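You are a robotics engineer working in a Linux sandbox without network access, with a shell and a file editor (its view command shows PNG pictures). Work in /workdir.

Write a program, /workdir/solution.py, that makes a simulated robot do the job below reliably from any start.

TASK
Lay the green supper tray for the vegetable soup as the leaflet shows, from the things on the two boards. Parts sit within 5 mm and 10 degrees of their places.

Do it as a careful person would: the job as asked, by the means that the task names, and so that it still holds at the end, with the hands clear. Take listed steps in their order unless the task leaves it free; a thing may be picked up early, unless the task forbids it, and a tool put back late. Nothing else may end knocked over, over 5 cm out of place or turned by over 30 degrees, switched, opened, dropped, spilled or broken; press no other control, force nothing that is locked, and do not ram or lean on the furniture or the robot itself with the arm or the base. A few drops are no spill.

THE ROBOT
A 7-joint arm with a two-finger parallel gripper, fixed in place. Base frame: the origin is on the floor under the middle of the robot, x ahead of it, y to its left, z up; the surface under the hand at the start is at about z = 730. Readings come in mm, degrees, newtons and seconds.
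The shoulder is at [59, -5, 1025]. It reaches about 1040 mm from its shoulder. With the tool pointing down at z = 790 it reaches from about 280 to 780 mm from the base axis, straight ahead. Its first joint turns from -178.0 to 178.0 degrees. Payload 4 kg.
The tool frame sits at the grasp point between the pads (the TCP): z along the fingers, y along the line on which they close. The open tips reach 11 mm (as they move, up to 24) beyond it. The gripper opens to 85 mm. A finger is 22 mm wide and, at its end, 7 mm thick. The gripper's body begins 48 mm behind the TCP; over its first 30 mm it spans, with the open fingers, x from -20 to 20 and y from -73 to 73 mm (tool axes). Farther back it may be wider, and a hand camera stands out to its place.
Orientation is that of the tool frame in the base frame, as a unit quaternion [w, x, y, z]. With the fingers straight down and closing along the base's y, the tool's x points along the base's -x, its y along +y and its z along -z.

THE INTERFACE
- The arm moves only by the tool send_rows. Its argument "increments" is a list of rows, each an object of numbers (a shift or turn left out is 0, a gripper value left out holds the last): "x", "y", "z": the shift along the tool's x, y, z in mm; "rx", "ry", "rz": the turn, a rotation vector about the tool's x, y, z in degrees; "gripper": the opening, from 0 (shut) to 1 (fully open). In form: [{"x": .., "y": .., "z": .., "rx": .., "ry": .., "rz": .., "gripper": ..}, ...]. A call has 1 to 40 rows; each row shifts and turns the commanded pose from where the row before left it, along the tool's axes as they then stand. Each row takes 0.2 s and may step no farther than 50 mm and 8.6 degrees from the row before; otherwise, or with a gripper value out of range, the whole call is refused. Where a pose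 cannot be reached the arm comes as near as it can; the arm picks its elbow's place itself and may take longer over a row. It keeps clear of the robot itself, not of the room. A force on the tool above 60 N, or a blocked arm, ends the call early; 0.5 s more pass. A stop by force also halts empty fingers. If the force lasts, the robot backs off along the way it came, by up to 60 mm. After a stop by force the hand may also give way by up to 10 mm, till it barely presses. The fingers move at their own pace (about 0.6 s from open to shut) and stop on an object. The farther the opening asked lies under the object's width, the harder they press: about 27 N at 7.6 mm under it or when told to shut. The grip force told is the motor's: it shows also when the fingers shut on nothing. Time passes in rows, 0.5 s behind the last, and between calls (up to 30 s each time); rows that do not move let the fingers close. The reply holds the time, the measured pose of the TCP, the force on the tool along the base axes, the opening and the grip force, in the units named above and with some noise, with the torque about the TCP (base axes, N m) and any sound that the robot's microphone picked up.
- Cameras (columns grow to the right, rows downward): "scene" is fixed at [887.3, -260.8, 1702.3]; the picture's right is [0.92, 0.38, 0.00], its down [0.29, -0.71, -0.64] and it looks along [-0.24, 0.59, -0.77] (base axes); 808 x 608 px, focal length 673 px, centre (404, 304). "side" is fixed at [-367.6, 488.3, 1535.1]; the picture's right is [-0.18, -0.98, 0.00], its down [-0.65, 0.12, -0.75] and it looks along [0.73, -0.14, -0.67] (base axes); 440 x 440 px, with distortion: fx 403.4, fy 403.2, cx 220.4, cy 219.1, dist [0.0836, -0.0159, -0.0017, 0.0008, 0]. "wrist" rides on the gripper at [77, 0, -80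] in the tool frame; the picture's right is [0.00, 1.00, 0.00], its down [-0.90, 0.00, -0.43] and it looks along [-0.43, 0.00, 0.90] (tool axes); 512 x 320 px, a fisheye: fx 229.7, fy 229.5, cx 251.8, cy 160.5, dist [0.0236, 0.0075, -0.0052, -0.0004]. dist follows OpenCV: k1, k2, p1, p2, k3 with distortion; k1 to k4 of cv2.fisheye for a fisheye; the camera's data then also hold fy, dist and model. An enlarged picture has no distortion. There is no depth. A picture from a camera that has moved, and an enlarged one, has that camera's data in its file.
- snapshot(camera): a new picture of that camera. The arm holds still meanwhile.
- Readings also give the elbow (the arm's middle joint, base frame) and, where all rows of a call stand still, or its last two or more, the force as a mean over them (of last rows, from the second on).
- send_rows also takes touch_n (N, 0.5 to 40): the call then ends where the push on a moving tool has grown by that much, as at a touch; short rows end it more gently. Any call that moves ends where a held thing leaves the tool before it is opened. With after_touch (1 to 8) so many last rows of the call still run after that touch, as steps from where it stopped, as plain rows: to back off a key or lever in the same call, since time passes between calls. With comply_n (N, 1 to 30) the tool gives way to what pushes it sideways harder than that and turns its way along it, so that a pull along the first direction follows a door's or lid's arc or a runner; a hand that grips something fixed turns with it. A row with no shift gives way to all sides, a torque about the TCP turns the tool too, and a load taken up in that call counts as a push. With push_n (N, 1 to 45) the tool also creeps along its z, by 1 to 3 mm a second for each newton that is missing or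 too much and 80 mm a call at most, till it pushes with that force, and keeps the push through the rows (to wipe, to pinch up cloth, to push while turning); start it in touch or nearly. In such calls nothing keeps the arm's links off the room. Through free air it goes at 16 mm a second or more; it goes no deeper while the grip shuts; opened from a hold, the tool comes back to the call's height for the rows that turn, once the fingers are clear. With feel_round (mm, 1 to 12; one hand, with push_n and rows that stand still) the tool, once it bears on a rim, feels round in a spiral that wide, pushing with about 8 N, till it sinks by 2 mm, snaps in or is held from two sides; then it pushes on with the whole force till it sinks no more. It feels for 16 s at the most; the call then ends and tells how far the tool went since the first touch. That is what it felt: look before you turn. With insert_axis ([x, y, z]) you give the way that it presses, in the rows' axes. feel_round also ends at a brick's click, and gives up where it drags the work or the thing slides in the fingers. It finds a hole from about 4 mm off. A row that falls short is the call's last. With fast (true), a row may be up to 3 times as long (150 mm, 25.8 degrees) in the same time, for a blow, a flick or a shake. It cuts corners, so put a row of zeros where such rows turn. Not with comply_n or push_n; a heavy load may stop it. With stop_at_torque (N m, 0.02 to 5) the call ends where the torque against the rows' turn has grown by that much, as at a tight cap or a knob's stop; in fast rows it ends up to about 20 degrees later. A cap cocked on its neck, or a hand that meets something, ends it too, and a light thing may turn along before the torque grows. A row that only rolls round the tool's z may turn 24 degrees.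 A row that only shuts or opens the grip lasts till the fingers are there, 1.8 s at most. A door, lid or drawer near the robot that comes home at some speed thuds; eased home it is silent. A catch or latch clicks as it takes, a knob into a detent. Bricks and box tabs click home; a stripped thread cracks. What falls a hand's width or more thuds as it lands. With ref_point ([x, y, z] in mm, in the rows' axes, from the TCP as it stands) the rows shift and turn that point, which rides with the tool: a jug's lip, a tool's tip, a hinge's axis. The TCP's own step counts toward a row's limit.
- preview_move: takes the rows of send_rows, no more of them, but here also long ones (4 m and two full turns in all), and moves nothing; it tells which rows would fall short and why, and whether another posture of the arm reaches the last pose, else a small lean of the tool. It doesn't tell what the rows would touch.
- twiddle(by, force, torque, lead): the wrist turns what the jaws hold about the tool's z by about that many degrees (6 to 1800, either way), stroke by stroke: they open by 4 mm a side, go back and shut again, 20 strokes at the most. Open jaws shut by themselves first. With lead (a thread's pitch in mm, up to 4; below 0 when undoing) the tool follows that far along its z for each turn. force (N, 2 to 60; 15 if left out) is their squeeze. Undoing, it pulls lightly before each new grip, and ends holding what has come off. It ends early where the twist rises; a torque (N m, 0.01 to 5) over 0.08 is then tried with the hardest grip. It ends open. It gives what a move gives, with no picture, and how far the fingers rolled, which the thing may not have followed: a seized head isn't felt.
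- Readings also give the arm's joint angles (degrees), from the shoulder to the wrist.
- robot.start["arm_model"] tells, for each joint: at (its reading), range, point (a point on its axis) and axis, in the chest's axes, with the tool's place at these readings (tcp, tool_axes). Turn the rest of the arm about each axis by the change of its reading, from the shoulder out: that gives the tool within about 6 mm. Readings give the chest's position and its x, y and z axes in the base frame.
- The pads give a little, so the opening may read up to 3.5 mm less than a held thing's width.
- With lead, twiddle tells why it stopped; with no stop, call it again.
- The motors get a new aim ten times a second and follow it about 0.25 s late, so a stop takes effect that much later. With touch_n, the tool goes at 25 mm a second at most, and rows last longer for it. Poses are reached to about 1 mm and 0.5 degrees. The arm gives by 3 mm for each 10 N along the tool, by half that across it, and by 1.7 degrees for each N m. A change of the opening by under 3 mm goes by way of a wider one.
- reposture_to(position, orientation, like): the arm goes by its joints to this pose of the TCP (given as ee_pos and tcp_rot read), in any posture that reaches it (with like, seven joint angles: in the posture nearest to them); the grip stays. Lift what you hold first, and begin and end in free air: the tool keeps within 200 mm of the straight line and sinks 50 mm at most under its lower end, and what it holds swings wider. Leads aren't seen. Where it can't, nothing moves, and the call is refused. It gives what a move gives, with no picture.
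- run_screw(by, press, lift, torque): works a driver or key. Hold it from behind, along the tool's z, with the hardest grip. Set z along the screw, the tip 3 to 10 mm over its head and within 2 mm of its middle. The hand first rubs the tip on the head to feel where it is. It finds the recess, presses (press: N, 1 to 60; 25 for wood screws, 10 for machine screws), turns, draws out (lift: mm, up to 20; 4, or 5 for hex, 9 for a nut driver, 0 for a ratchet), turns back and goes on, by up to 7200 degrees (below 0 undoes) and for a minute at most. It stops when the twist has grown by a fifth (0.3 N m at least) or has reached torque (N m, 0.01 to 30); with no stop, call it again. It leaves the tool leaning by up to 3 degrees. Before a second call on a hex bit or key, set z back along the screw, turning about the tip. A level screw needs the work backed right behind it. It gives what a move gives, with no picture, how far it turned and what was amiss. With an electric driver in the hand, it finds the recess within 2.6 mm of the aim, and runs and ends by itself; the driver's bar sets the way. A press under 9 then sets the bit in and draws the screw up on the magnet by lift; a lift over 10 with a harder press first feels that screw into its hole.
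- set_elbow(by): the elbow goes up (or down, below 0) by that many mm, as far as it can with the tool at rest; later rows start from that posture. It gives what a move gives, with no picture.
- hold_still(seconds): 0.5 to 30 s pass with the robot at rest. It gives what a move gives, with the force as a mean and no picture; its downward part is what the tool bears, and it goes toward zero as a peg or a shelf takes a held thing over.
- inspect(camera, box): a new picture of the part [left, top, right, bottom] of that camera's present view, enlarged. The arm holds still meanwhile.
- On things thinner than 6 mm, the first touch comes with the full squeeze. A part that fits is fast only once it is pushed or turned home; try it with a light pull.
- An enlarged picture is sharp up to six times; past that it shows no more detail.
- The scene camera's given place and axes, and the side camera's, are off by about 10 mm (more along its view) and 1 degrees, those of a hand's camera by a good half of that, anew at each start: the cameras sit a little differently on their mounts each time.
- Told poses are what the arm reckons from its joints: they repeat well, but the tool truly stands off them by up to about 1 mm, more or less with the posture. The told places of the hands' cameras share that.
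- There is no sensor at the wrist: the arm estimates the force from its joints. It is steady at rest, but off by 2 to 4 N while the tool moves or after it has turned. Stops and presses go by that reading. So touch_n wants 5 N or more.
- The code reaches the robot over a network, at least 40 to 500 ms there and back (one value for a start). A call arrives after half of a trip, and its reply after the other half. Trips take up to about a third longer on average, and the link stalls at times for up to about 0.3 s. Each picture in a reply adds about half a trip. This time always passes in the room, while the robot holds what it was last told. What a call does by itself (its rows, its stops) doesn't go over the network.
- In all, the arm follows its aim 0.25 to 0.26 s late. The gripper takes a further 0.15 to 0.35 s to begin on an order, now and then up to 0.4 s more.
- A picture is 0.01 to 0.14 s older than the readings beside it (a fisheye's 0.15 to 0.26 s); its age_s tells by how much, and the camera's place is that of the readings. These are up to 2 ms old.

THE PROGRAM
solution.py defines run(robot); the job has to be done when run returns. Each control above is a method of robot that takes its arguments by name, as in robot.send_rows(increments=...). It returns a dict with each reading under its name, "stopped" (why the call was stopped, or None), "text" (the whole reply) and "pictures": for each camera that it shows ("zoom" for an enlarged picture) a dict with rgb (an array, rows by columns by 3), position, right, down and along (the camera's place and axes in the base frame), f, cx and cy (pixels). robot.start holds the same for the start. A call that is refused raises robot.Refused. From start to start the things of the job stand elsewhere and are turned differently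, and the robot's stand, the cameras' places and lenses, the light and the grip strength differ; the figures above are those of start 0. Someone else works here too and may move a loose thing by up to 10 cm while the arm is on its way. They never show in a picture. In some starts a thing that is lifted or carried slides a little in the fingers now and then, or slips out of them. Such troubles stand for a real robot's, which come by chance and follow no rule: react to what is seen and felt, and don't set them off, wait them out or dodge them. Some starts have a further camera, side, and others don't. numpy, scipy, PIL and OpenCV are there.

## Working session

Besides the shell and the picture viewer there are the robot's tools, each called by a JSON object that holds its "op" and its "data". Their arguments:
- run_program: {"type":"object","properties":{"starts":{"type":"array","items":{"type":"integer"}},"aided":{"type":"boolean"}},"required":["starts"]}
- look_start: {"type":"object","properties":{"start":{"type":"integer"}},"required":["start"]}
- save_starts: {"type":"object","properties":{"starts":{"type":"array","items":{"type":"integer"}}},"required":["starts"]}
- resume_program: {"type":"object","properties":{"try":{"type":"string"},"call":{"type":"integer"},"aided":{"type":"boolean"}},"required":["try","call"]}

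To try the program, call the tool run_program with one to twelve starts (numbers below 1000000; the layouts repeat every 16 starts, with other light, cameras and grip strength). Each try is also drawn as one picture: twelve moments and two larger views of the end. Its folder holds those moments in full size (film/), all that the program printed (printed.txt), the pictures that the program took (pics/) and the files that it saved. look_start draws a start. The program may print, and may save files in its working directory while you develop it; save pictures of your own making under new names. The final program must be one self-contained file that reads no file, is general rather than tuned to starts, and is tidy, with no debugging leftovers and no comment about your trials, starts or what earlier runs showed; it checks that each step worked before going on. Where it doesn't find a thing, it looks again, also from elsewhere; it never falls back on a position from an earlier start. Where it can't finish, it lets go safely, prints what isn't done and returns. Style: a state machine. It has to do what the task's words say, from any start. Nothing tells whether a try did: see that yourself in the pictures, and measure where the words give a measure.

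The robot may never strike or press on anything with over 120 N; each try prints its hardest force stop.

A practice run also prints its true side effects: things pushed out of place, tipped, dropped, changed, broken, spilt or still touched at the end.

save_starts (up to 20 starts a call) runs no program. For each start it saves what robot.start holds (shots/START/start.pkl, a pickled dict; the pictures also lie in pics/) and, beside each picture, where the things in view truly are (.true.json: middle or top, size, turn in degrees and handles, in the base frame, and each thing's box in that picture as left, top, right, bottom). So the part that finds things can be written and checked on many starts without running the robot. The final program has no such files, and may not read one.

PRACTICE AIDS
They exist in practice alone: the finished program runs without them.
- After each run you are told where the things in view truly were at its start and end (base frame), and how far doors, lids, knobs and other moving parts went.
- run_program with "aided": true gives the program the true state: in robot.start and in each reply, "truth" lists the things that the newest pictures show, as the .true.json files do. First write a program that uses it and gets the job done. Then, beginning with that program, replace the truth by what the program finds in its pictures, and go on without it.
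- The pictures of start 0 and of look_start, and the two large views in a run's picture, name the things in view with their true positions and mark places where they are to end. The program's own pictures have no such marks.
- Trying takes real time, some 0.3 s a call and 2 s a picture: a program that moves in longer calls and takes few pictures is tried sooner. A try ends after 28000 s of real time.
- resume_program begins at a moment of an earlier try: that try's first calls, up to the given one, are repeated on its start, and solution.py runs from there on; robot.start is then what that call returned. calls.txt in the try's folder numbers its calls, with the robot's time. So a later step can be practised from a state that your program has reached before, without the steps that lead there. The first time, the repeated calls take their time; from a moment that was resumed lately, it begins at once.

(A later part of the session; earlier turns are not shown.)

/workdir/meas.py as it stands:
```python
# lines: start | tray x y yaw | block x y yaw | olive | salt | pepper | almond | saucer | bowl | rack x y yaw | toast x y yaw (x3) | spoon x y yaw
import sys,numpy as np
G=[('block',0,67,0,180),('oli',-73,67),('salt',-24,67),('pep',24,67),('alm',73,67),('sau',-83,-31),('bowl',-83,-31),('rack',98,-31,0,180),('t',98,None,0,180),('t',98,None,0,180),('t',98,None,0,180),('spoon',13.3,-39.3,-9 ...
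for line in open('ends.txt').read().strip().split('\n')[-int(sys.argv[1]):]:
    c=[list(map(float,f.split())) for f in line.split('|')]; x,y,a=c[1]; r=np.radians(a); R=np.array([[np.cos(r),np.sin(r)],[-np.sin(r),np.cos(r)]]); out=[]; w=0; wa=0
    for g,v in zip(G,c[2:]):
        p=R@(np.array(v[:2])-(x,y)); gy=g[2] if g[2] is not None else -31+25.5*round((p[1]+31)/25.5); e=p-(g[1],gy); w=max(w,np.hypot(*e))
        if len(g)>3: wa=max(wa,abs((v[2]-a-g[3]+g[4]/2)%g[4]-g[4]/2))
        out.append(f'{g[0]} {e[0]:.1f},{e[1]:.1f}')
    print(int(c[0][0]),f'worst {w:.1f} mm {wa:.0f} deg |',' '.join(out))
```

{"op": "run_program", "data": {"starts": [97,98,99,100,135,141,142,143,144,137,138,140]}}

```text
start 97: the program ran to its end; ended at 645 s after 411 calls; force stops 0; side effects: none; picture: runs/037_start97/film.png
truly, at the start (base frame, mm): green supper tray middle [469.0, -71.0, 738.0], turned -91.0 degrees; cruet block middle [568.0, -379.0, 752.0], turned -88.0 degrees; olive oil cruet middle [692.0, -252.0, 788.0], turned 132.0 degrees; salt pot middle [671.0, -417.0, 760.0], turned -116.0 degrees; pepper pot middle [393.0, -309.0, 769.0], turned 60.0 degrees; almond oil cruet middle [494.0, -384.0, 797.0], turned 59.0 degrees; yellow saucer middle [576.0, 406.0, 749.0], turned 4.0 degrees; yellow bowl middle [639.0, 248.0, 757.0], turned -177.0 degrees; toast rack middle [461.0, 217.0, 754.0], turned -153.0 degrees; toast half middle [416.0, -486.0, 768.0], turned -88.0 degrees; toast half middle [452.0, -485.0, 768.0], turned -88.0 degrees; toast half middle [488.0, -484.0, 768.0], turned -88.0 degrees; yellow spoon middle [406.0, 359.0, 750.0], turned -87.0 degrees; beech board middle [499.0, -406.0, 742.0], turned -88.0 degrees
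truly, at the end (base frame, mm): green supper tray middle [469.0, -71.0, 738.0], turned -91.0 degrees; cruet block middle [536.0, -72.0, 747.0], turned -91.0 degrees; olive oil cruet middle [538.0, 2.0, 798.0], turned 159.0 degrees; salt pot middle [537.0, -47.0, 770.0], turned -59.0 degrees; pepper pot middle [536.0, -96.0, 770.0], turned 87.0 degrees; almond oil cruet middle [535.0, -145.0, 798.0], turned 86.0 degrees; yellow saucer middle [439.0, 11.0, 744.0], turned 1.0 degrees; yellow bowl middle [438.0, 12.0, 765.0], turned 151.0 degrees; toast rack middle [438.0, -168.0, 749.0], turned -91.0 degrees; toast half middle [463.0, -168.0, 769.0], turned -91.0 degrees; toast half middle [412.0, -167.0, 769.0], turned -91.0 degrees; toast half middle [438.0, -167.0, 769.0], turned -91.0 degrees; yellow spoon middle [432.0, -83.0, 745.0], turned 179.0 degrees; bread slice middle [761.0, -93.0, 769.0]; bread plate middle [745.0, -85.0, 749.0], turned -90.0 degrees; bread slice middle [768.0, -53.0, 760.0]
The tray is laid.

start 98: the program ran to its end; ended at 581 s after 454 calls; force stops 0; side effects: none; picture: runs/037_start98/film.png
truly, at the start (base frame, mm): green supper tray middle [547.0, -86.0, 738.0], turned -84.0 degrees; cruet block middle [657.0, -430.0, 751.0], turned -162.0 degrees; olive oil cruet middle [478.0, -390.0, 797.0], turned 35.0 degrees; salt pot middle [740.0, -302.0, 760.0], turned 69.0 degrees; pepper pot middle [682.0, -313.0, 760.0], turned -8.0 degrees; almond oil cruet middle [473.0, -606.0, 788.0], turned 129.0 degrees; yellow saucer middle [600.0, 382.0, 749.0], turned -3.0 degrees; yellow bowl middle [630.0, 210.0, 766.0], turned 128.0 degrees; toast rack middle [482.0, 174.0, 754.0], turned -169.0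 degrees; toast half middle [457.0, -498.0, 768.0], turned -90.0 degrees; toast half middle [493.0, -498.0, 768.0], turned -90.0 degrees; toast half middle [529.0, -498.0, 768.0], turned -90.0 degrees; yellow spoon middle [468.0, 318.0, 750.0], turned -76.0 degrees; beech board middle [549.0, 280.0, 734.0], turned -76.0 degrees
truly, at the end (base frame, mm): green supper tray middle [547.0, -86.0, 738.0], turned -84.0 degrees; cruet block middle [615.0, -80.0, 747.0], turned -85.0 degrees; olive oil cruet middle [608.0, -6.0, 798.0], turned 81.0 degrees; salt pot middle [614.0, -56.0, 770.0], turned 134.0 degrees; pepper pot middle [617.0, -104.0, 770.0], turned 19.0 degrees; almond oil cruet middle [622.0, -152.0, 798.0], turned -175.0 degrees; yellow saucer middle [509.0, -8.0, 744.0], turned 23.0 degrees; yellow bowl middle [509.0, -8.0, 765.0], turned 94.0 degrees; toast rack middle [526.0, -187.0, 749.0], turned 96.0 degrees; toast half middle [550.0, -184.0, 769.0], turned -84.0 degrees; toast half middle [500.0, -189.0, 769.0], turned -84.0 degrees; toast half middle [525.0, -186.0, 769.0], turned -84.0 degrees; yellow spoon middle [512.0, -104.0, 745.0], turned -174.0 degrees; bread slice middle [811.0, -143.0, 769.0]; bread plate middle [795.0, -135.0, 749.0], turned -90.0 degrees; soup spoon middle [795.0, -8.0, 768.0], turned -93.0 degrees
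The tray is laid.

start 99: the program ran to its end; ended at 625 s after 411 calls; force stops 0; side effects: none; picture: runs/037_start99/film.png
truly, at the start (base frame, mm): green supper tray middle [453.0, 407.0, 738.0], turned -43.0 degrees; cruet block middle [712.0, 224.0, 752.0], turned -45.0 degrees; olive oil cruet middle [561.0, 139.0, 797.0], turned -157.0 degrees; salt pot middle [582.0, 60.0, 760.0], turned -179.0 degrees; pepper pot middle [612.0, 217.0, 769.0], turned -75.0 degrees; almond oil cruet middle [757.0, 442.0, 788.0], turned 148.0 degrees; yellow saucer middle [192.0, 725.0, 749.0], turned -159.0 degrees; yellow bowl middle [396.0, 690.0, 757.0], turned -46.0 degrees; toast rack middle [195.0, 517.0, 754.0], turned -22.0 degrees; toast half middle [675.0, 42.0, 768.0], turned -45.0 degrees; toast half middle [701.0, 67.0, 768.0], turned -45.0 degrees; toast half middle [726.0, 93.0, 768.0], turned -45.0 degrees; yellow spoon middle [130.0, 620.0, 750.0], turned -46.0 degrees; beech board middle [219.0, 629.0, 734.0], turned -46.0 degrees
truly, at the end (base frame, mm): green supper tray middle [453.0, 407.0, 738.0], turned -43.0 degrees; cruet block middle [498.0, 457.0, 747.0], turned -43.0 degrees; olive oil cruet middle [445.0, 506.0, 798.0], turned -123.0 degrees; salt pot middle [481.0, 472.0, 770.0], turned -136.0 degrees; pepper pot middle [516.0, 439.0, 770.0], turned -52.0 degrees; almond oil cruet middle [553.0, 407.0, 798.0], turned -169.0 degrees; yellow saucer middle [370.0, 442.0, 744.0], turned -155.0 degrees; yellow bowl middle [371.0, 442.0, 765.0], turned -81.0 degrees; toast rack middle [502.0, 319.0, 749.0], turned -43.0 degrees; toast half middle [518.0, 337.0, 769.0], turned -43.0 degrees; toast half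 middle [484.0, 299.0, 769.0], turned -43.0 degrees; toast half middle [501.0, 318.0, 769.0], turned -43.0 degrees; yellow spoon middle [436.0, 372.0, 745.0], turned -133.0 degrees; bread slice middle [675.0, 544.0, 769.0]; bread plate middle [657.0, 538.0, 749.0], turned -45.0 degrees; soup spoon middle [567.0, 628.0, 768.0], turned -48.0 degrees
The tray is laid.

start 100: the program ran to its end; ended at 693 s after 443 calls; force stops 0; side effects: none; picture: runs/037_start100/film.png
truly, at the start (base frame, mm): green supper tray middle [447.0, 320.0, 738.0], turned -45.0 degrees; cruet block middle [712.0, 153.0, 752.0], turned -45.0 degrees; olive oil cruet middle [839.0, 253.0, 788.0], turned 84.0 degrees; salt pot middle [566.0, 166.0, 769.0], turned -111.0 degrees; pepper pot middle [612.0, -31.0, 760.0], turned -92.0 degrees; almond oil cruet middle [585.0, 53.0, 797.0], turned -107.0 degrees; yellow saucer middle [217.0, 687.0, 749.0], turned -23.0 degrees; yellow bowl middle [302.0, 530.0, 766.0], turned -44.0 degrees; toast rack middle [227.0, 452.0, 754.0], turned 46.0 degrees; toast half middle [675.0, -29.0, 768.0], turned -45.0 degrees; toast half middle [701.0, -4.0, 768.0], turned -45.0 degrees; toast half middle [726.0, 22.0, 768.0], turned -45.0 degrees; yellow spoon middle [131.0, 541.0, 750.0], turned -44.0 degrees; beech board middle [680.0, 86.0, 742.0], turned -45.0 degrees
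truly, at the end (base frame, mm): green supper tray middle [447.0, 320.0, 738.0], turned -45.0 degrees; cruet block middle [496.0, 368.0, 747.0], turned -45.0 degrees; olive oil cruet middle [444.0, 418.0, 798.0], turned 151.0 degrees; salt pot middle [478.0, 384.0, 770.0], turned -90.0 degrees; pepper pot middle [513.0, 350.0, 770.0], turned -52.0 degrees; almond oil cruet middle [548.0, 317.0, 798.0], turned -77.0 degrees; yellow saucer middle [367.0, 358.0, 744.0], turned -43.0 degrees; yellow bowl middle [367.0, 357.0, 765.0], turned -65.0 degrees; toast rack middle [494.0, 228.0, 749.0], turned 135.0 degrees; toast half middle [512.0, 247.0, 769.0], turned -44.0 degrees; toast half middle [475.0, 210.0, 769.0], turned -45.0 degrees; toast half middle [494.0, 228.0, 769.0], turned -44.0 degrees; yellow spoon middle [431.0, 284.0, 745.0], turned -135.0 degrees; bread slice middle [675.0, 473.0, 769.0]; bread plate middle [657.0, 467.0, 749.0], turned -45.0 degrees; bread slice middle [651.0, 505.0, 760.0]
The toast rack has slipped out of the fingers.
The tray is laid.

start 135: the program ran to its end; ended at 615 s after 406 calls; force stops 0; side effects: none; picture: runs/037_start135/film.png
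truly, at the start (base frame, mm): green supper tray middle [512.0, 234.0, 738.0], turned -45.0 degrees; cruet block middle [850.0, 93.0, 750.0], turned 148.0 degrees; olive oil cruet middle [701.0, 48.0, 797.0], turned 92.0 degrees; salt pot middle [621.0, -46.0, 761.0], turned 82.0 degrees; pepper pot middle [810.0, 252.0, 760.0], turned -122.0 degrees; almond oil cruet middle [643.0, 26.0, 797.0], turned -133.0 degrees; yellow saucer middle [194.0, 643.0, 746.0], turned 124.0 degrees; yellow bowl middle [370.0, 487.0, 766.0], turned -34.0 degrees; toast rack middle [310.0, 398.0, 754.0], turned 56.0 degrees; toast half middle [746.0, -99.0, 768.0], turned -45.0 degrees; toast half middle [771.0, -74.0, 768.0], turned -45.0 degrees; toast half middle [797.0, -48.0, 768.0], turned -45.0 degrees; yellow spoon middle [200.0, 469.0, 750.0], turned -34.0 degrees; beech board middle [751.0, 16.0, 742.0], turned -45.0 degrees
truly, at the end (base frame, mm): green supper tray middle [512.0, 234.0, 738.0], turned -45.0 degrees; cruet block middle [560.0, 284.0, 747.0], turned 135.0 degrees; olive oil cruet middle [508.0, 336.0, 798.0], turned 124.0 degrees; salt pot middle [543.0, 300.0, 770.0], turned 123.0 degrees; pepper pot middle [577.0, 266.0, 770.0], turned -80.0 degrees; almond oil cruet middle [613.0, 231.0, 798.0], turned -111.0 degrees; yellow saucer middle [431.0, 271.0, 744.0], turned 115.0 degrees; yellow bowl middle [432.0, 271.0, 765.0], turned -63.0 degrees; toast rack middle [561.0, 144.0, 749.0], turned 136.0 degrees; toast half middle [542.0, 126.0, 769.0], turned -44.0 degrees; toast half middle [559.0, 144.0, 769.0], turned -45.0 degrees; toast half middle [578.0, 163.0, 769.0], turned -44.0 degrees; yellow spoon middle [496.0, 198.0, 745.0], turned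 -135.0 degrees; soup spoon middle [638.0, 486.0, 768.0], turned -48.0 degrees; bread slice middle [746.0, 402.0, 769.0]; bread plate middle [728.0, 397.0, 749.0], turned -45.0 degrees
The tray is laid.

start 141: the program ran to its end; ended at 483 s after 417 calls; force stops 0; side effects: none; picture: runs/037_start141/film.png
truly, at the start (base frame, mm): green supper tray middle [518.0, -101.0, 738.0], turned -90.0 degrees; cruet block middle [612.0, -395.0, 752.0], turned -90.0 degrees; olive oil cruet middle [546.0, -325.0, 797.0], turned 50.0 degrees; salt pot middle [516.0, -603.0, 761.0], turned 164.0 degrees; pepper pot middle [457.0, -301.0, 769.0], turned 152.0 degrees; almond oil cruet middle [455.0, -410.0, 797.0], turned -9.0 degrees; yellow saucer middle [616.0, 373.0, 747.0], turned -172.0 degrees; yellow bowl middle [678.0, 170.0, 762.0], turned -76.0 degrees; toast rack middle [547.0, 226.0, 754.0], turned -2.0 degrees; toast half middle [457.0, -498.0, 768.0], turned -90.0 degrees; toast half middle [493.0, -498.0, 768.0], turned -90.0 degrees; toast half middle [529.0, -498.0, 768.0], turned -90.0 degrees; yellow spoon middle [483.0, 287.0, 750.0], turned -92.0 degrees; beech board middle [551.0, 229.0, 734.0], turned -92.0 degrees; tumbler middle [800.0, 350.0, 776.0], turned -90.0 degrees; tumbler middle [750.0, 470.0, 776.0], turned -90.0 degrees
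truly, at the end (base frame, mm): green supper tray middle [518.0, -101.0, 738.0], turned -90.0 degrees; cruet block middle [586.0, -100.0, 747.0], turned -90.0 degrees; olive oil cruet middle [588.0, -28.0, 798.0], turned 81.0 degrees; salt pot middle [586.0, -76.0, 770.0], turned -168.0 degrees; pepper pot middle [585.0, -126.0, 770.0], turned 172.0 degrees; almond oil cruet middle [586.0, -173.0, 798.0], turned 22.0 degrees; yellow saucer middle [488.0, -19.0, 744.0], turned 179.0 degrees; yellow bowl middle [488.0, -19.0, 765.0], turned -135.0 degrees; toast rack middle [488.0, -199.0, 749.0], turned -91.0 degrees; toast half middle [513.0, -199.0, 769.0], turned -90.0 degrees; toast half middle [462.0, -198.0, 769.0], turned -91.0 degrees; toast half middle [488.0, -199.0, 769.0], turned -90.0 degrees; yellow spoon middle [481.0, -114.0, 745.0], turned 180.0 degrees; bread slice middle [811.0, -143.0, 769.0]; bread plate middle [795.0, -135.0, 749.0], turned -90.0 degrees; bread slice middle [818.0, -103.0, 760.0]
The tray is laid.

start 142: the program ran to its end; ended at 568 s after 460 calls; force stops 0; side effects: none; picture: runs/037_start142/film.png
truly, at the start (base frame, mm): green supper tray middle [513.0, 172.0, 738.0], turned -44.0 degrees; cruet block middle [828.0, -31.0, 752.0], turned 115.0 degrees; olive oil cruet middle [715.0, -67.0, 797.0], turned 115.0 degrees; salt pot middle [605.0, -55.0, 769.0], turned 109.0 degrees; pepper pot middle [766.0, -252.0, 760.0], turned 55.0 degrees; almond oil cruet middle [634.0, -116.0, 788.0], turned -105.0 degrees; yellow saucer middle [300.0, 543.0, 748.0], turned 180.0 degrees; yellow bowl middle [361.0, 374.0, 766.0], turned -47.0 degrees; toast rack middle [294.0, 291.0, 754.0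], turned -132.0 degrees; toast half middle [746.0, -170.0, 768.0], turned -45.0 degrees; toast half middle [772.0, -145.0, 768.0], turned -45.0 degrees; toast half middle [797.0, -119.0, 768.0], turned -45.0 degrees; yellow spoon middle [191.0, 394.0, 750.0], turned -47.0 degrees; beech board middle [751.0, -55.0, 742.0], turned -45.0 degrees
truly, at the end (base frame, mm): green supper tray middle [513.0, 172.0, 738.0], turned -44.0 degrees; cruet block middle [561.0, 220.0, 747.0], turned 136.0 degrees; olive oil cruet middle [509.0, 272.0, 798.0], turned 140.0 degrees; salt pot middle [543.0, 237.0, 770.0], turned 134.0 degrees; pepper pot middle [578.0, 204.0, 770.0], turned 125.0 degrees; almond oil cruet middle [614.0, 169.0, 798.0], turned -79.0 degrees; yellow saucer middle [432.0, 208.0, 744.0], turned 162.0 degrees; yellow bowl middle [432.0, 208.0, 765.0], turned -67.0 degrees; toast rack middle [562.0, 81.0, 749.0], turned 136.0 degrees; toast half middle [578.0, 100.0, 769.0], turned -45.0 degrees; toast half middle [543.0, 64.0, 769.0], turned -44.0 degrees; toast half middle [562.0, 81.0, 769.0], turned -44.0 degrees; yellow spoon middle [497.0, 136.0, 745.0], turned -134.0 degrees; bread slice middle [746.0, 332.0, 769.0]; bread plate middle [728.0, 326.0, 749.0], turned -45.0 degrees; bread slice middle [722.0, 364.0, 760.0]
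The spoon has slipped out of the fingers.
The tray is laid.

start 143: the program ran to its end; ended at 611 s after 451 calls; force stops 0; side effects: none; picture: runs/037_start143/film.png
truly, at the start (base frame, mm): green supper tray middle [374.0, 350.0, 738.0], turned -45.0 degrees; cruet block middle [641.0, 153.0, 752.0], turned -45.0 degrees; olive oil cruet middle [533.0, 144.0, 797.0], turned -160.0 degrees; salt pot middle [661.0, 288.0, 760.0], turned 113.0 degrees; pepper pot middle [498.0, 52.0, 769.0], turned 164.0 degrees; almond oil cruet middle [708.0, -75.0, 788.0], turned 122.0 degrees; yellow saucer middle [127.0, 678.0, 749.0], turned -48.0 degrees; yellow bowl middle [264.0, 591.0, 766.0], turned -117.0 degrees; toast rack middle [146.0, 498.0, 754.0], turned 42.0 degrees; toast half middle [605.0, -29.0, 768.0], turned -45.0 degrees; toast half middle [630.0, -4.0, 768.0], turned -45.0 degrees; toast half middle [655.0, 22.0, 768.0], turned -45.0 degrees; yellow spoon middle [57.0, 594.0, 750.0], turned -48.0 degrees; beech board middle [147.0, 599.0, 734.0], turned -48.0 degrees; soup bowl middle [477.0, 575.0, 758.0], turned -45.0 degrees; soup spoon middle [497.0, 557.0, 768.0], turned -48.0 degrees
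truly, at the end (base frame, mm): green supper tray middle [374.0, 350.0, 738.0], turned -45.0 degrees; cruet block middle [421.0, 398.0, 747.0], turned -45.0 degrees; olive oil cruet middle [369.0, 449.0, 798.0], turned -117.0 degrees; salt pot middle [404.0, 415.0, 770.0], turned 152.0 degrees; pepper pot middle [440.0, 381.0, 770.0], turned -143.0 degrees; almond oil cruet middle [473.0, 347.0, 798.0], turned -176.0 degrees; yellow saucer middle [294.0, 386.0, 744.0], turned -26.0 degrees; yellow bowl middle [294.0, 386.0, 765.0], turned -123.0 degrees; toast rack middle [421.0, 258.0, 749.0], turned -45.0 degrees; toast half middle [438.0, 276.0, 769.0], turned -44.0 degrees; toast half middle [420.0, 258.0, 769.0], turned -44.0 degrees; toast half middle [404.0, 240.0, 769.0], turned -45.0 degrees; yellow spoon middle [358.0, 314.0, 745.0], turned -135.0 degrees; soup spoon middle [497.0, 557.0, 768.0], turned -48.0 degrees; bread slice middle [604.0, 473.0, 769.0]; bread plate middle [587.0, 467.0, 749.0], turned -45.0 degrees
The tray is laid.

start 144: the program ran to its end; ended at 691 s after 490 calls; force stops 0; side effects: none; picture: runs/037_start144/film.png
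truly, at the start (base frame, mm): green supper tray middle [461.0, 402.0, 738.0], turned -43.0 degrees; cruet block middle [712.0, 224.0, 752.0], turned -45.0 degrees; olive oil cruet middle [672.0, 162.0, 797.0], turned 30.0 degrees; salt pot middle [735.0, 386.0, 760.0], turned -116.0 degrees; pepper pot middle [597.0, 55.0, 760.0], turned 72.0 degrees; almond oil cruet middle [551.0, 191.0, 797.0], turned -171.0 degrees; yellow saucer middle [192.0, 694.0, 749.0], turned -48.0 degrees; yellow bowl middle [312.0, 612.0, 766.0], turned -43.0 degrees; toast rack middle [211.0, 513.0, 754.0], turned 42.0 degrees; toast half middle [675.0, 42.0, 768.0], turned -45.0 degrees; toast half middle [701.0, 67.0, 768.0], turned -45.0 degrees; toast half middle [726.0, 93.0, 768.0], turned -45.0 degrees; yellow spoon middle [122.0, 610.0, 750.0], turned -48.0 degrees; beech board middle [211.0, 615.0, 734.0], turned -48.0 degrees
truly, at the end (base frame, mm): green supper tray middle [461.0, 402.0, 738.0], turned -43.0 degrees; cruet block middle [505.0, 453.0, 747.0], turned -44.0 degrees; olive oil cruet middle [453.0, 504.0, 798.0], turned 61.0 degrees; salt pot middle [488.0, 470.0, 770.0], turned -76.0 degrees; pepper pot middle [521.0, 437.0, 770.0], turned 112.0 degrees; almond oil cruet middle [557.0, 403.0, 798.0], turned -150.0 degrees; yellow saucer middle [379.0, 436.0, 744.0], turned -26.0 degrees; yellow bowl middle [379.0, 437.0, 765.0], turned -63.0 degrees; toast rack middle [511.0, 314.0, 749.0], turned -44.0 degrees; toast half middle [528.0, 332.0, 769.0], turned -44.0 degrees; toast half middle [511.0, 314.0, 769.0], turned -44.0 degrees; toast half middle [494.0, 296.0, 769.0], turned -44.0 degrees; yellow spoon middle [445.0, 367.0, 745.0], turned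 -134.0 degrees; soup spoon middle [567.0, 628.0, 768.0], turned -48.0 degrees; soup bowl middle [547.0, 646.0, 758.0], turned -45.0 degrees; bread slice middle [675.0, 544.0, 769.0]
The tray is laid.

start 137: the program ran to its end; ended at 486 s after 411 calls; force stops 0; side effects: none; picture: runs/037_start137/film.png
truly, at the start (base frame, mm): green supper tray middle [465.0, 286.0, 738.0], turned -50.0 degrees; cruet block middle [739.0, 113.0, 752.0], turned -38.0 degrees; olive oil cruet middle [762.0, 266.0, 788.0], turned -101.0 degrees; salt pot middle [601.0, 53.0, 769.0], turned -33.0 degrees; pepper pot middle [850.0, 29.0, 769.0], turned -112.0 degrees; almond oil cruet middle [636.0, -19.0, 797.0], turned 0.0 degrees; yellow saucer middle [205.0, 682.0, 748.0], turned -41.0 degrees; yellow bowl middle [340.0, 548.0, 766.0], turned 177.0 degrees; toast rack middle [218.0, 396.0, 754.0], turned 120.0 degrees; toast half middle [724.0, -73.0, 768.0], turned -38.0 degrees; toast half middle [746.0, -44.0, 768.0], turned -38.0 degrees; toast half middle [768.0, -16.0, 768.0], turned -38.0 degrees; yellow spoon middle [127.0, 510.0, 750.0], turned -41.0 degrees; beech board middle [215.0, 526.0, 734.0], turned -41.0 degrees; soup bowl middle [583.0, 540.0, 758.0], turned -45.0 degrees; soup spoon middle [603.0, 522.0, 768.0], turned -48.0 degrees
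truly, at the end (base frame, mm): green supper tray middle [465.0, 286.0, 738.0], turned -50.0 degrees; cruet block middle [517.0, 330.0, 747.0], turned -51.0 degrees; olive oil cruet middle [471.0, 386.0, 798.0], turned -68.0 degrees; salt pot middle [503.0, 348.0, 770.0], turned 0.0 degrees; pepper pot middle [532.0, 310.0, 770.0], turned -48.0 degrees; almond oil cruet middle [565.0, 273.0, 798.0], turned 33.0 degrees; yellow saucer middle [387.0, 330.0, 744.0], turned -27.0 degrees; yellow bowl middle [387.0, 330.0, 765.0], turned 150.0 degrees; toast rack middle [504.0, 192.0, 749.0], turned 130.0 degrees; toast half middle [522.0, 209.0, 769.0], turned -50.0 degrees; toast half middle [484.0, 175.0, 769.0], turned -51.0 degrees; toast half middle [503.0, 191.0, 769.0], turned -50.0 degrees; yellow spoon middle [445.0, 253.0, 745.0], turned -140.0 degrees; bread slice middle [710.0, 438.0, 769.0]; bread plate middle [693.0, 432.0, 749.0], turned -45.0 degrees; soup spoon middle [603.0, 522.0, 768.0], turned -48.0 degrees
The tray is laid.

start 138: the program ran to its end; ended at 572 s after 415 calls; force stops 0; side effects: none; picture: runs/037_start138/film.png
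truly, at the start (base frame, mm): green supper tray middle [484.0, -46.0, 738.0], turned -89.0 degrees; cruet block middle [628.0, -343.0, 750.0], turned -139.0 degrees; olive oil cruet middle [487.0, -260.0, 797.0], turned -90.0 degrees; salt pot middle [426.0, -555.0, 760.0], turned -5.0 degrees; pepper pot middle [353.0, -297.0, 761.0], turned 152.0 degrees; almond oil cruet middle [568.0, -468.0, 797.0], turned 48.0 degrees; yellow saucer middle [620.0, 368.0, 746.0], turned 77.0 degrees; yellow bowl middle [472.0, 200.0, 766.0], turned 164.0 degrees; toast rack middle [500.0, 380.0, 754.0], turned -173.0 degrees; toast half middle [407.0, -448.0, 768.0], turned -90.0 degrees; toast half middle [443.0, -448.0, 768.0], turned -90.0 degrees; toast half middle [479.0, -448.0, 768.0], turned -90.0 degrees; yellow spoon middle [432.0, 344.0, 750.0], turned -86.0 degrees; beech board middle [492.0, -370.0, 742.0], turned -90.0 degrees; soup bowl middle [493.0, -667.0, 758.0], turned -84.0 degrees
truly, at the end (base frame, mm): green supper tray middle [484.0, -46.0, 738.0], turned -89.0 degrees; cruet block middle [552.0, -43.0, 747.0], turned -89.0 degrees; olive oil cruet middle [550.0, 30.0, 798.0], turned -57.0 degrees; salt pot middle [552.0, -19.0, 770.0], turned 48.0 degrees; pepper pot middle [552.0, -67.0, 770.0], turned -165.0 degrees; almond oil cruet middle [554.0, -117.0, 798.0], turned 61.0 degrees; yellow saucer middle [450.0, 36.0, 744.0], turned 89.0 degrees; yellow bowl middle [450.0, 37.0, 765.0], turned 137.0 degrees; toast rack middle [455.0, -144.0, 749.0], turned 92.0 degrees; toast half middle [479.0, -143.0, 769.0], turned -88.0 degrees; toast half middle [430.0, -145.0, 769.0], turned -89.0 degrees; toast half middle [454.0, -144.0, 769.0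], turned -89.0 degrees; yellow spoon middle [447.0, -60.0, 745.0], turned -179.0 degrees; bread slice middle [761.0, -93.0, 769.0]; bread plate middle [745.0, -85.0, 749.0], turned -90.0 degrees; bread slice middle [768.0, -53.0, 760.0]
The tray is laid.

start 140: the program ran to its end; ended at 482 s after 411 calls; force stops 0; side effects: none; picture: runs/037_start140/film.png
truly, at the start (base frame, mm): green supper tray middle [474.0, 269.0, 738.0], turned -48.0 degrees; cruet block middle [806.0, 156.0, 750.0], turned -145.0 degrees; olive oil cruet middle [753.0, 274.0, 788.0], turned -157.0 degrees; salt pot middle [668.0, -96.0, 760.0], turned -6.0 degrees; pepper pot middle [630.0, 108.0, 769.0], turned 117.0 degrees; almond oil cruet middle [759.0, -170.0, 788.0], turned 179.0 degrees; yellow saucer middle [166.0, 637.0, 749.0], turned -76.0 degrees; yellow bowl middle [413.0, 601.0, 757.0], turned 59.0 degrees; toast rack middle [283.0, 434.0, 754.0], turned -60.0 degrees; toast half middle [711.0, -64.0, 768.0], turned -45.0 degrees; toast half middle [736.0, -39.0, 768.0], turned -45.0 degrees; toast half middle [762.0, -13.0, 768.0], turned -45.0 degrees; yellow spoon middle [146.0, 497.0, 750.0], turned -38.0 degrees; beech board middle [716.0, 51.0, 742.0], turned -45.0 degrees
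truly, at the end (base frame, mm): green supper tray middle [475.0, 269.0, 738.0], turned -48.0 degrees; cruet block middle [524.0, 317.0, 747.0], turned -48.0 degrees; olive oil cruet middle [474.0, 370.0, 798.0], turned -121.0 degrees; salt pot middle [507.0, 334.0, 770.0], turned 40.0 degrees; pepper pot middle [541.0, 298.0, 770.0], turned 144.0 degrees; almond oil cruet middle [573.0, 263.0, 798.0], turned -134.0 degrees; yellow saucer middle [396.0, 310.0, 744.0], turned -69.0 degrees; yellow bowl middle [396.0, 310.0, 765.0], turned 15.0 degrees; toast rack middle [517.0, 176.0, 749.0], turned -48.0 degrees; toast half middle [517.0, 176.0, 769.0], turned -48.0 degrees; toast half middle [498.0, 160.0, 769.0], turned -48.0 degrees; toast half middle [536.0, 194.0, 769.0], turned -48.0 degrees; yellow spoon middle [456.0, 235.0, 745.0], turned -138.0 degrees; bread slice middle [710.0, 437.0, 769.0]; bread plate middle [693.0, 432.0, 749.0], turned -45.0 degrees; bread slice middle [687.0, 470.0, 760.0]
The tray is laid.
```

```bash
cd /workdir && tail -2 ends.txt | cut -c1-40; grep -q '^97|' ends.txt || cat >> ends.txt <<'E'
97|469 -71 -91|536 -72 -91|538 2|537 -47|536 -96|535 -145|439 11|438 12|438 -168 -91|463 -168 -91|412 -167 -91|438 -167 -91|432 -83 179
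98|547 -86 -84|615 -80 -85|608 -6|614 -56|617 -104|622 -152|509 -8|509 -8|526 -187 96|550 -184 -84|500 -189 -84|525 -186 -84|512 -104 -174
99|453 407 -43|498 457 -43|445 506|481 472|516 439|553 407|370 442|371 442|502 319 -43|518 337 -43|484 299 -43|501 318 -43|436 372 -133
100|447 320 -45|496 368 -45|444 418|478 384|513 350|548 317|367 358|367 357|494 228 135|512 247 -44|475 210 -45|494 228 -44|431 284 -135
135|512 234 -45|560 284 135|508 336|543 300|577 266|613 231|431 271|432 271|561 144 136|542 126 -44|559 144 -45|578 163 -44|496 198 -135
141|518 -101 -90|586 -100 -90|588 -28|586 -76|585 -126|586 -173|488 -19|488 -19|488 -199 -91|513 -199 -90|462 -198 -91|488 -199 -90|481 -114 180
142|513 172 -44|561 220 136|509 272|543 237|578 204|614 169|432 208|432 208|562 81 136|578 100 -45|543 64 -44|562 81 -44|497 136 -134
143|374 350 -45|421 398 -45|369 449|404 415|440 381|473 347|294 386|294 386|421 258 -45|438 276 -44|420 258 -44|404 240 -45|358 314 -135
144|461 402 -43|505 453 -44|453 504|488 470|521 437|557 403|379 436|379 437|511 314 -44|528 332 -44|511 314 -44|494 296 -44|445 367 -134
137|465 286 -50|517 330 -51|471 386|503 348|532 310|565 273|387 330|387 330|504 192 130|522 209 -50|484 175 -51|503 191 -50|445 253 -140
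138|484 -46 -89|552 -43 -89|550 30|552 -19|552 -67|554 -117|450 36|450 37|455 -144 92|479 -143 -88|430 -145 -89|454 -144 -89|447 -60 -179
140|475 269 -48|524 317 -48|474 370|507 334|541 298|573 263|396 310|396 310|517 176 -48|517 176 -48|498 160 -48|536 194 -48|456 235 -138
E
python meas.py 12; cmp solution.py final_d.py && cmp solution.py runs/037_start140/solution.py && echo same
```

```text
95|374 350 -45|422 397 -45|370 450|404 4
96|461 402 -43|508 452 -44|454 503|491 4
97 worst 2.6 mm 0 deg | block -0.2,0.0 oli -1.2,0.7 salt -1.2,0.6 pep -0.2,0.4 alm -0.2,0.3 sau 1.5,-0.4 bowl 0.6,-1.4 rack -0.5,1.7 t -0.9,1.2 t -1.0,1.2 t -1.5,1.7 spoon -0.7,2.5
98 worst 3.0 mm 1 deg | block 1.1,1.3 oli -0.2,2.0 salt 1.2,2.8 pep 1.2,0.7 alm 0.5,0.7 sau 1.5,1.4 bowl 1.5,1.4 rack 0.3,-0.4 t -0.2,-1.8 t -0.5,-1.0 t -0.8,-1.3 spoon 0.9,2.6
99 worst 3.0 mm 0 deg | block -1.2,0.3 oli -0.4,-0.1 salt 0.1,-0.4 pep 0.3,-0.6 alm 0.1,1.2 sau -1.6,-0.0 bowl -0.8,0.7 rack -2.1,0.1 t -2.7,-1.4 t -1.7,-1.3 t -2.2,-1.4 spoon -1.9,2.1
100 worst 2.7 mm 1 deg | block 0.7,1.6 oli 1.6,0.2 salt 0.7,0.2 pep 1.5,0.9 alm 0.5,2.3 sau -0.4,1.3 bowl 0.3,0.6 rack 0.3,-0.8 t -0.4,-0.2 t -0.4,-1.5 t 0.3,-0.8 spoon 0.8,2.5
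135 worst 3.0 mm 1 deg | block -1.4,2.3 oli -2.0,2.3 salt -0.7,1.6 pep -0.7,1.6 alm 0.5,2.3 sau -0.4,-0.1 bowl 0.3,0.6 rack 0.3,2.0 t -0.4,1.3 t -1.1,0.6 t -1.1,2.0 spoon 0.8,2.5
141 worst 3.0 mm 1 deg | block -1.0,1.0 oli 0.0,3.0 salt -1.0,1.0 pep 1.0,0.0 alm -1.0,1.0 sau 1.0,1.0 bowl 1.0,1.0 rack 0.0,1.0 t 0.0,0.5 t -1.0,0.5 t 0.0,1.0 spoon -0.3,2.3
142 worst 2.3 mm 1 deg | block 1.2,0.9 oli 0.7,2.2 salt 0.4,0.6 pep 0.5,1.2 alm 1.7,1.0 sau -0.3,0.6 bowl -0.3,0.6 rack 0.5,-0.4 t -1.2,-1.1 t -1.4,-0.3 t 0.5,-0.4 spoon 0.2,2.3
143 worst 2.7 mm 1 deg | block -0.7,0.2 oli -0.5,-0.5 salt -0.7,0.2 pep 0.7,1.6 alm -0.9,0.9 sau 1.0,-0.1 bowl 1.0,-0.1 rack 0.3,-0.8 t -0.4,-1.6 t -0.4,-1.5 t 1.0,-0.1 spoon 0.8,2.5
144 worst 4.0 mm 1 deg | block -2.6,0.3 oli -2.4,2.1 salt -2.6,1.1 pep -4.0,-0.5 alm -3.5,-0.8 sau -0.2,-0.1 bowl -0.8,0.7 rack -1.4,0.7 t -1.3,-0.0 t -1.4,0.7 t -1.6,1.5 spoon -1.1,2.8
137 worst 2.9 mm 1 deg | block -0.3,1.1 oli 0.3,1.9 salt 0.9,2.0 pep 0.7,-0.2 alm 1.2,1.2 sau -0.8,-0.5 bowl -0.8,-0.5 rack -0.9,0.5 t -2.4,-0.3 t -0.8,-0.3 t -0.8,-1.0 spoon -0.9,2.8
138 worst 2.3 mm 1 deg | block -1.8,1.0 oli -1.8,0.3 salt -1.8,1.5 pep -1.8,0.6 alm -0.8,1.8 sau 0.4,-1.6 bowl -0.6,-1.5 rack -0.5,0.3 t -1.1,-1.2 t 0.0,0.8 t -0.5,-0.7 spoon 0.1,2.1
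140 worst 3.5 mm 0 deg | block -2.9,1.5 oli -2.7,-0.2 salt -2.9,0.3 pep -1.4,1.5 alm -3.0,1.8 sau -0.3,-0.3 bowl -0.3,-0.3 rack -0.8,-0.0 t -0.8,-0.0 t -1.6,0.7 t -1.4,0.6 spoon -0.7,2.4
same
```

View /workdir/runs/037_start144/film.png

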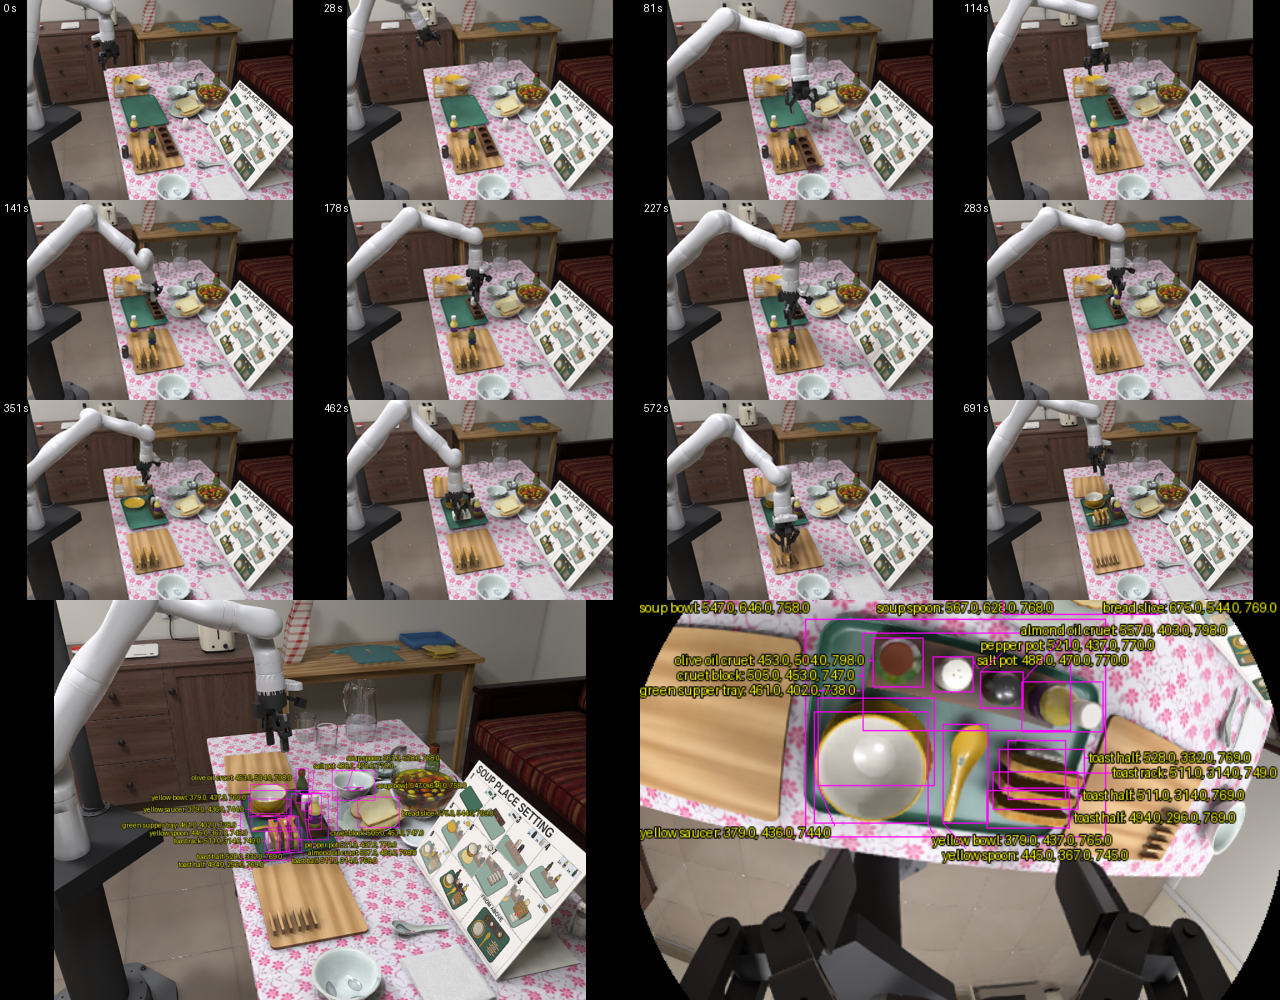

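```bash
cd /workdir && md5sum solution.py final_d.py && ls -d runs/037_* && find runs/037_* -name 'solution*.py' -exec md5sum {} + | awk '{print $1}' | sort | uniq -c; python3 -c "import ast;ast.parse(open('solution.py').read());print('parses')"; grep -nE '\bopen\(|np\.load|pickle|imread|imwrite|truth' solution.py | head; wc -l solution.py
```

```text
914c6b742f5ddfce48856f66476e0888  solution.py
914c6b742f5ddfce48856f66476e0888  final_d.py
runs/037_start100
runs/037_start135
runs/037_start137
runs/037_start138
runs/037_start140
runs/037_start141
runs/037_start142
runs/037_start143
runs/037_start144
runs/037_start97
runs/037_start98
runs/037_start99
     12 914c6b742f5ddfce48856f66476e0888
parses
1857 solution.py
```

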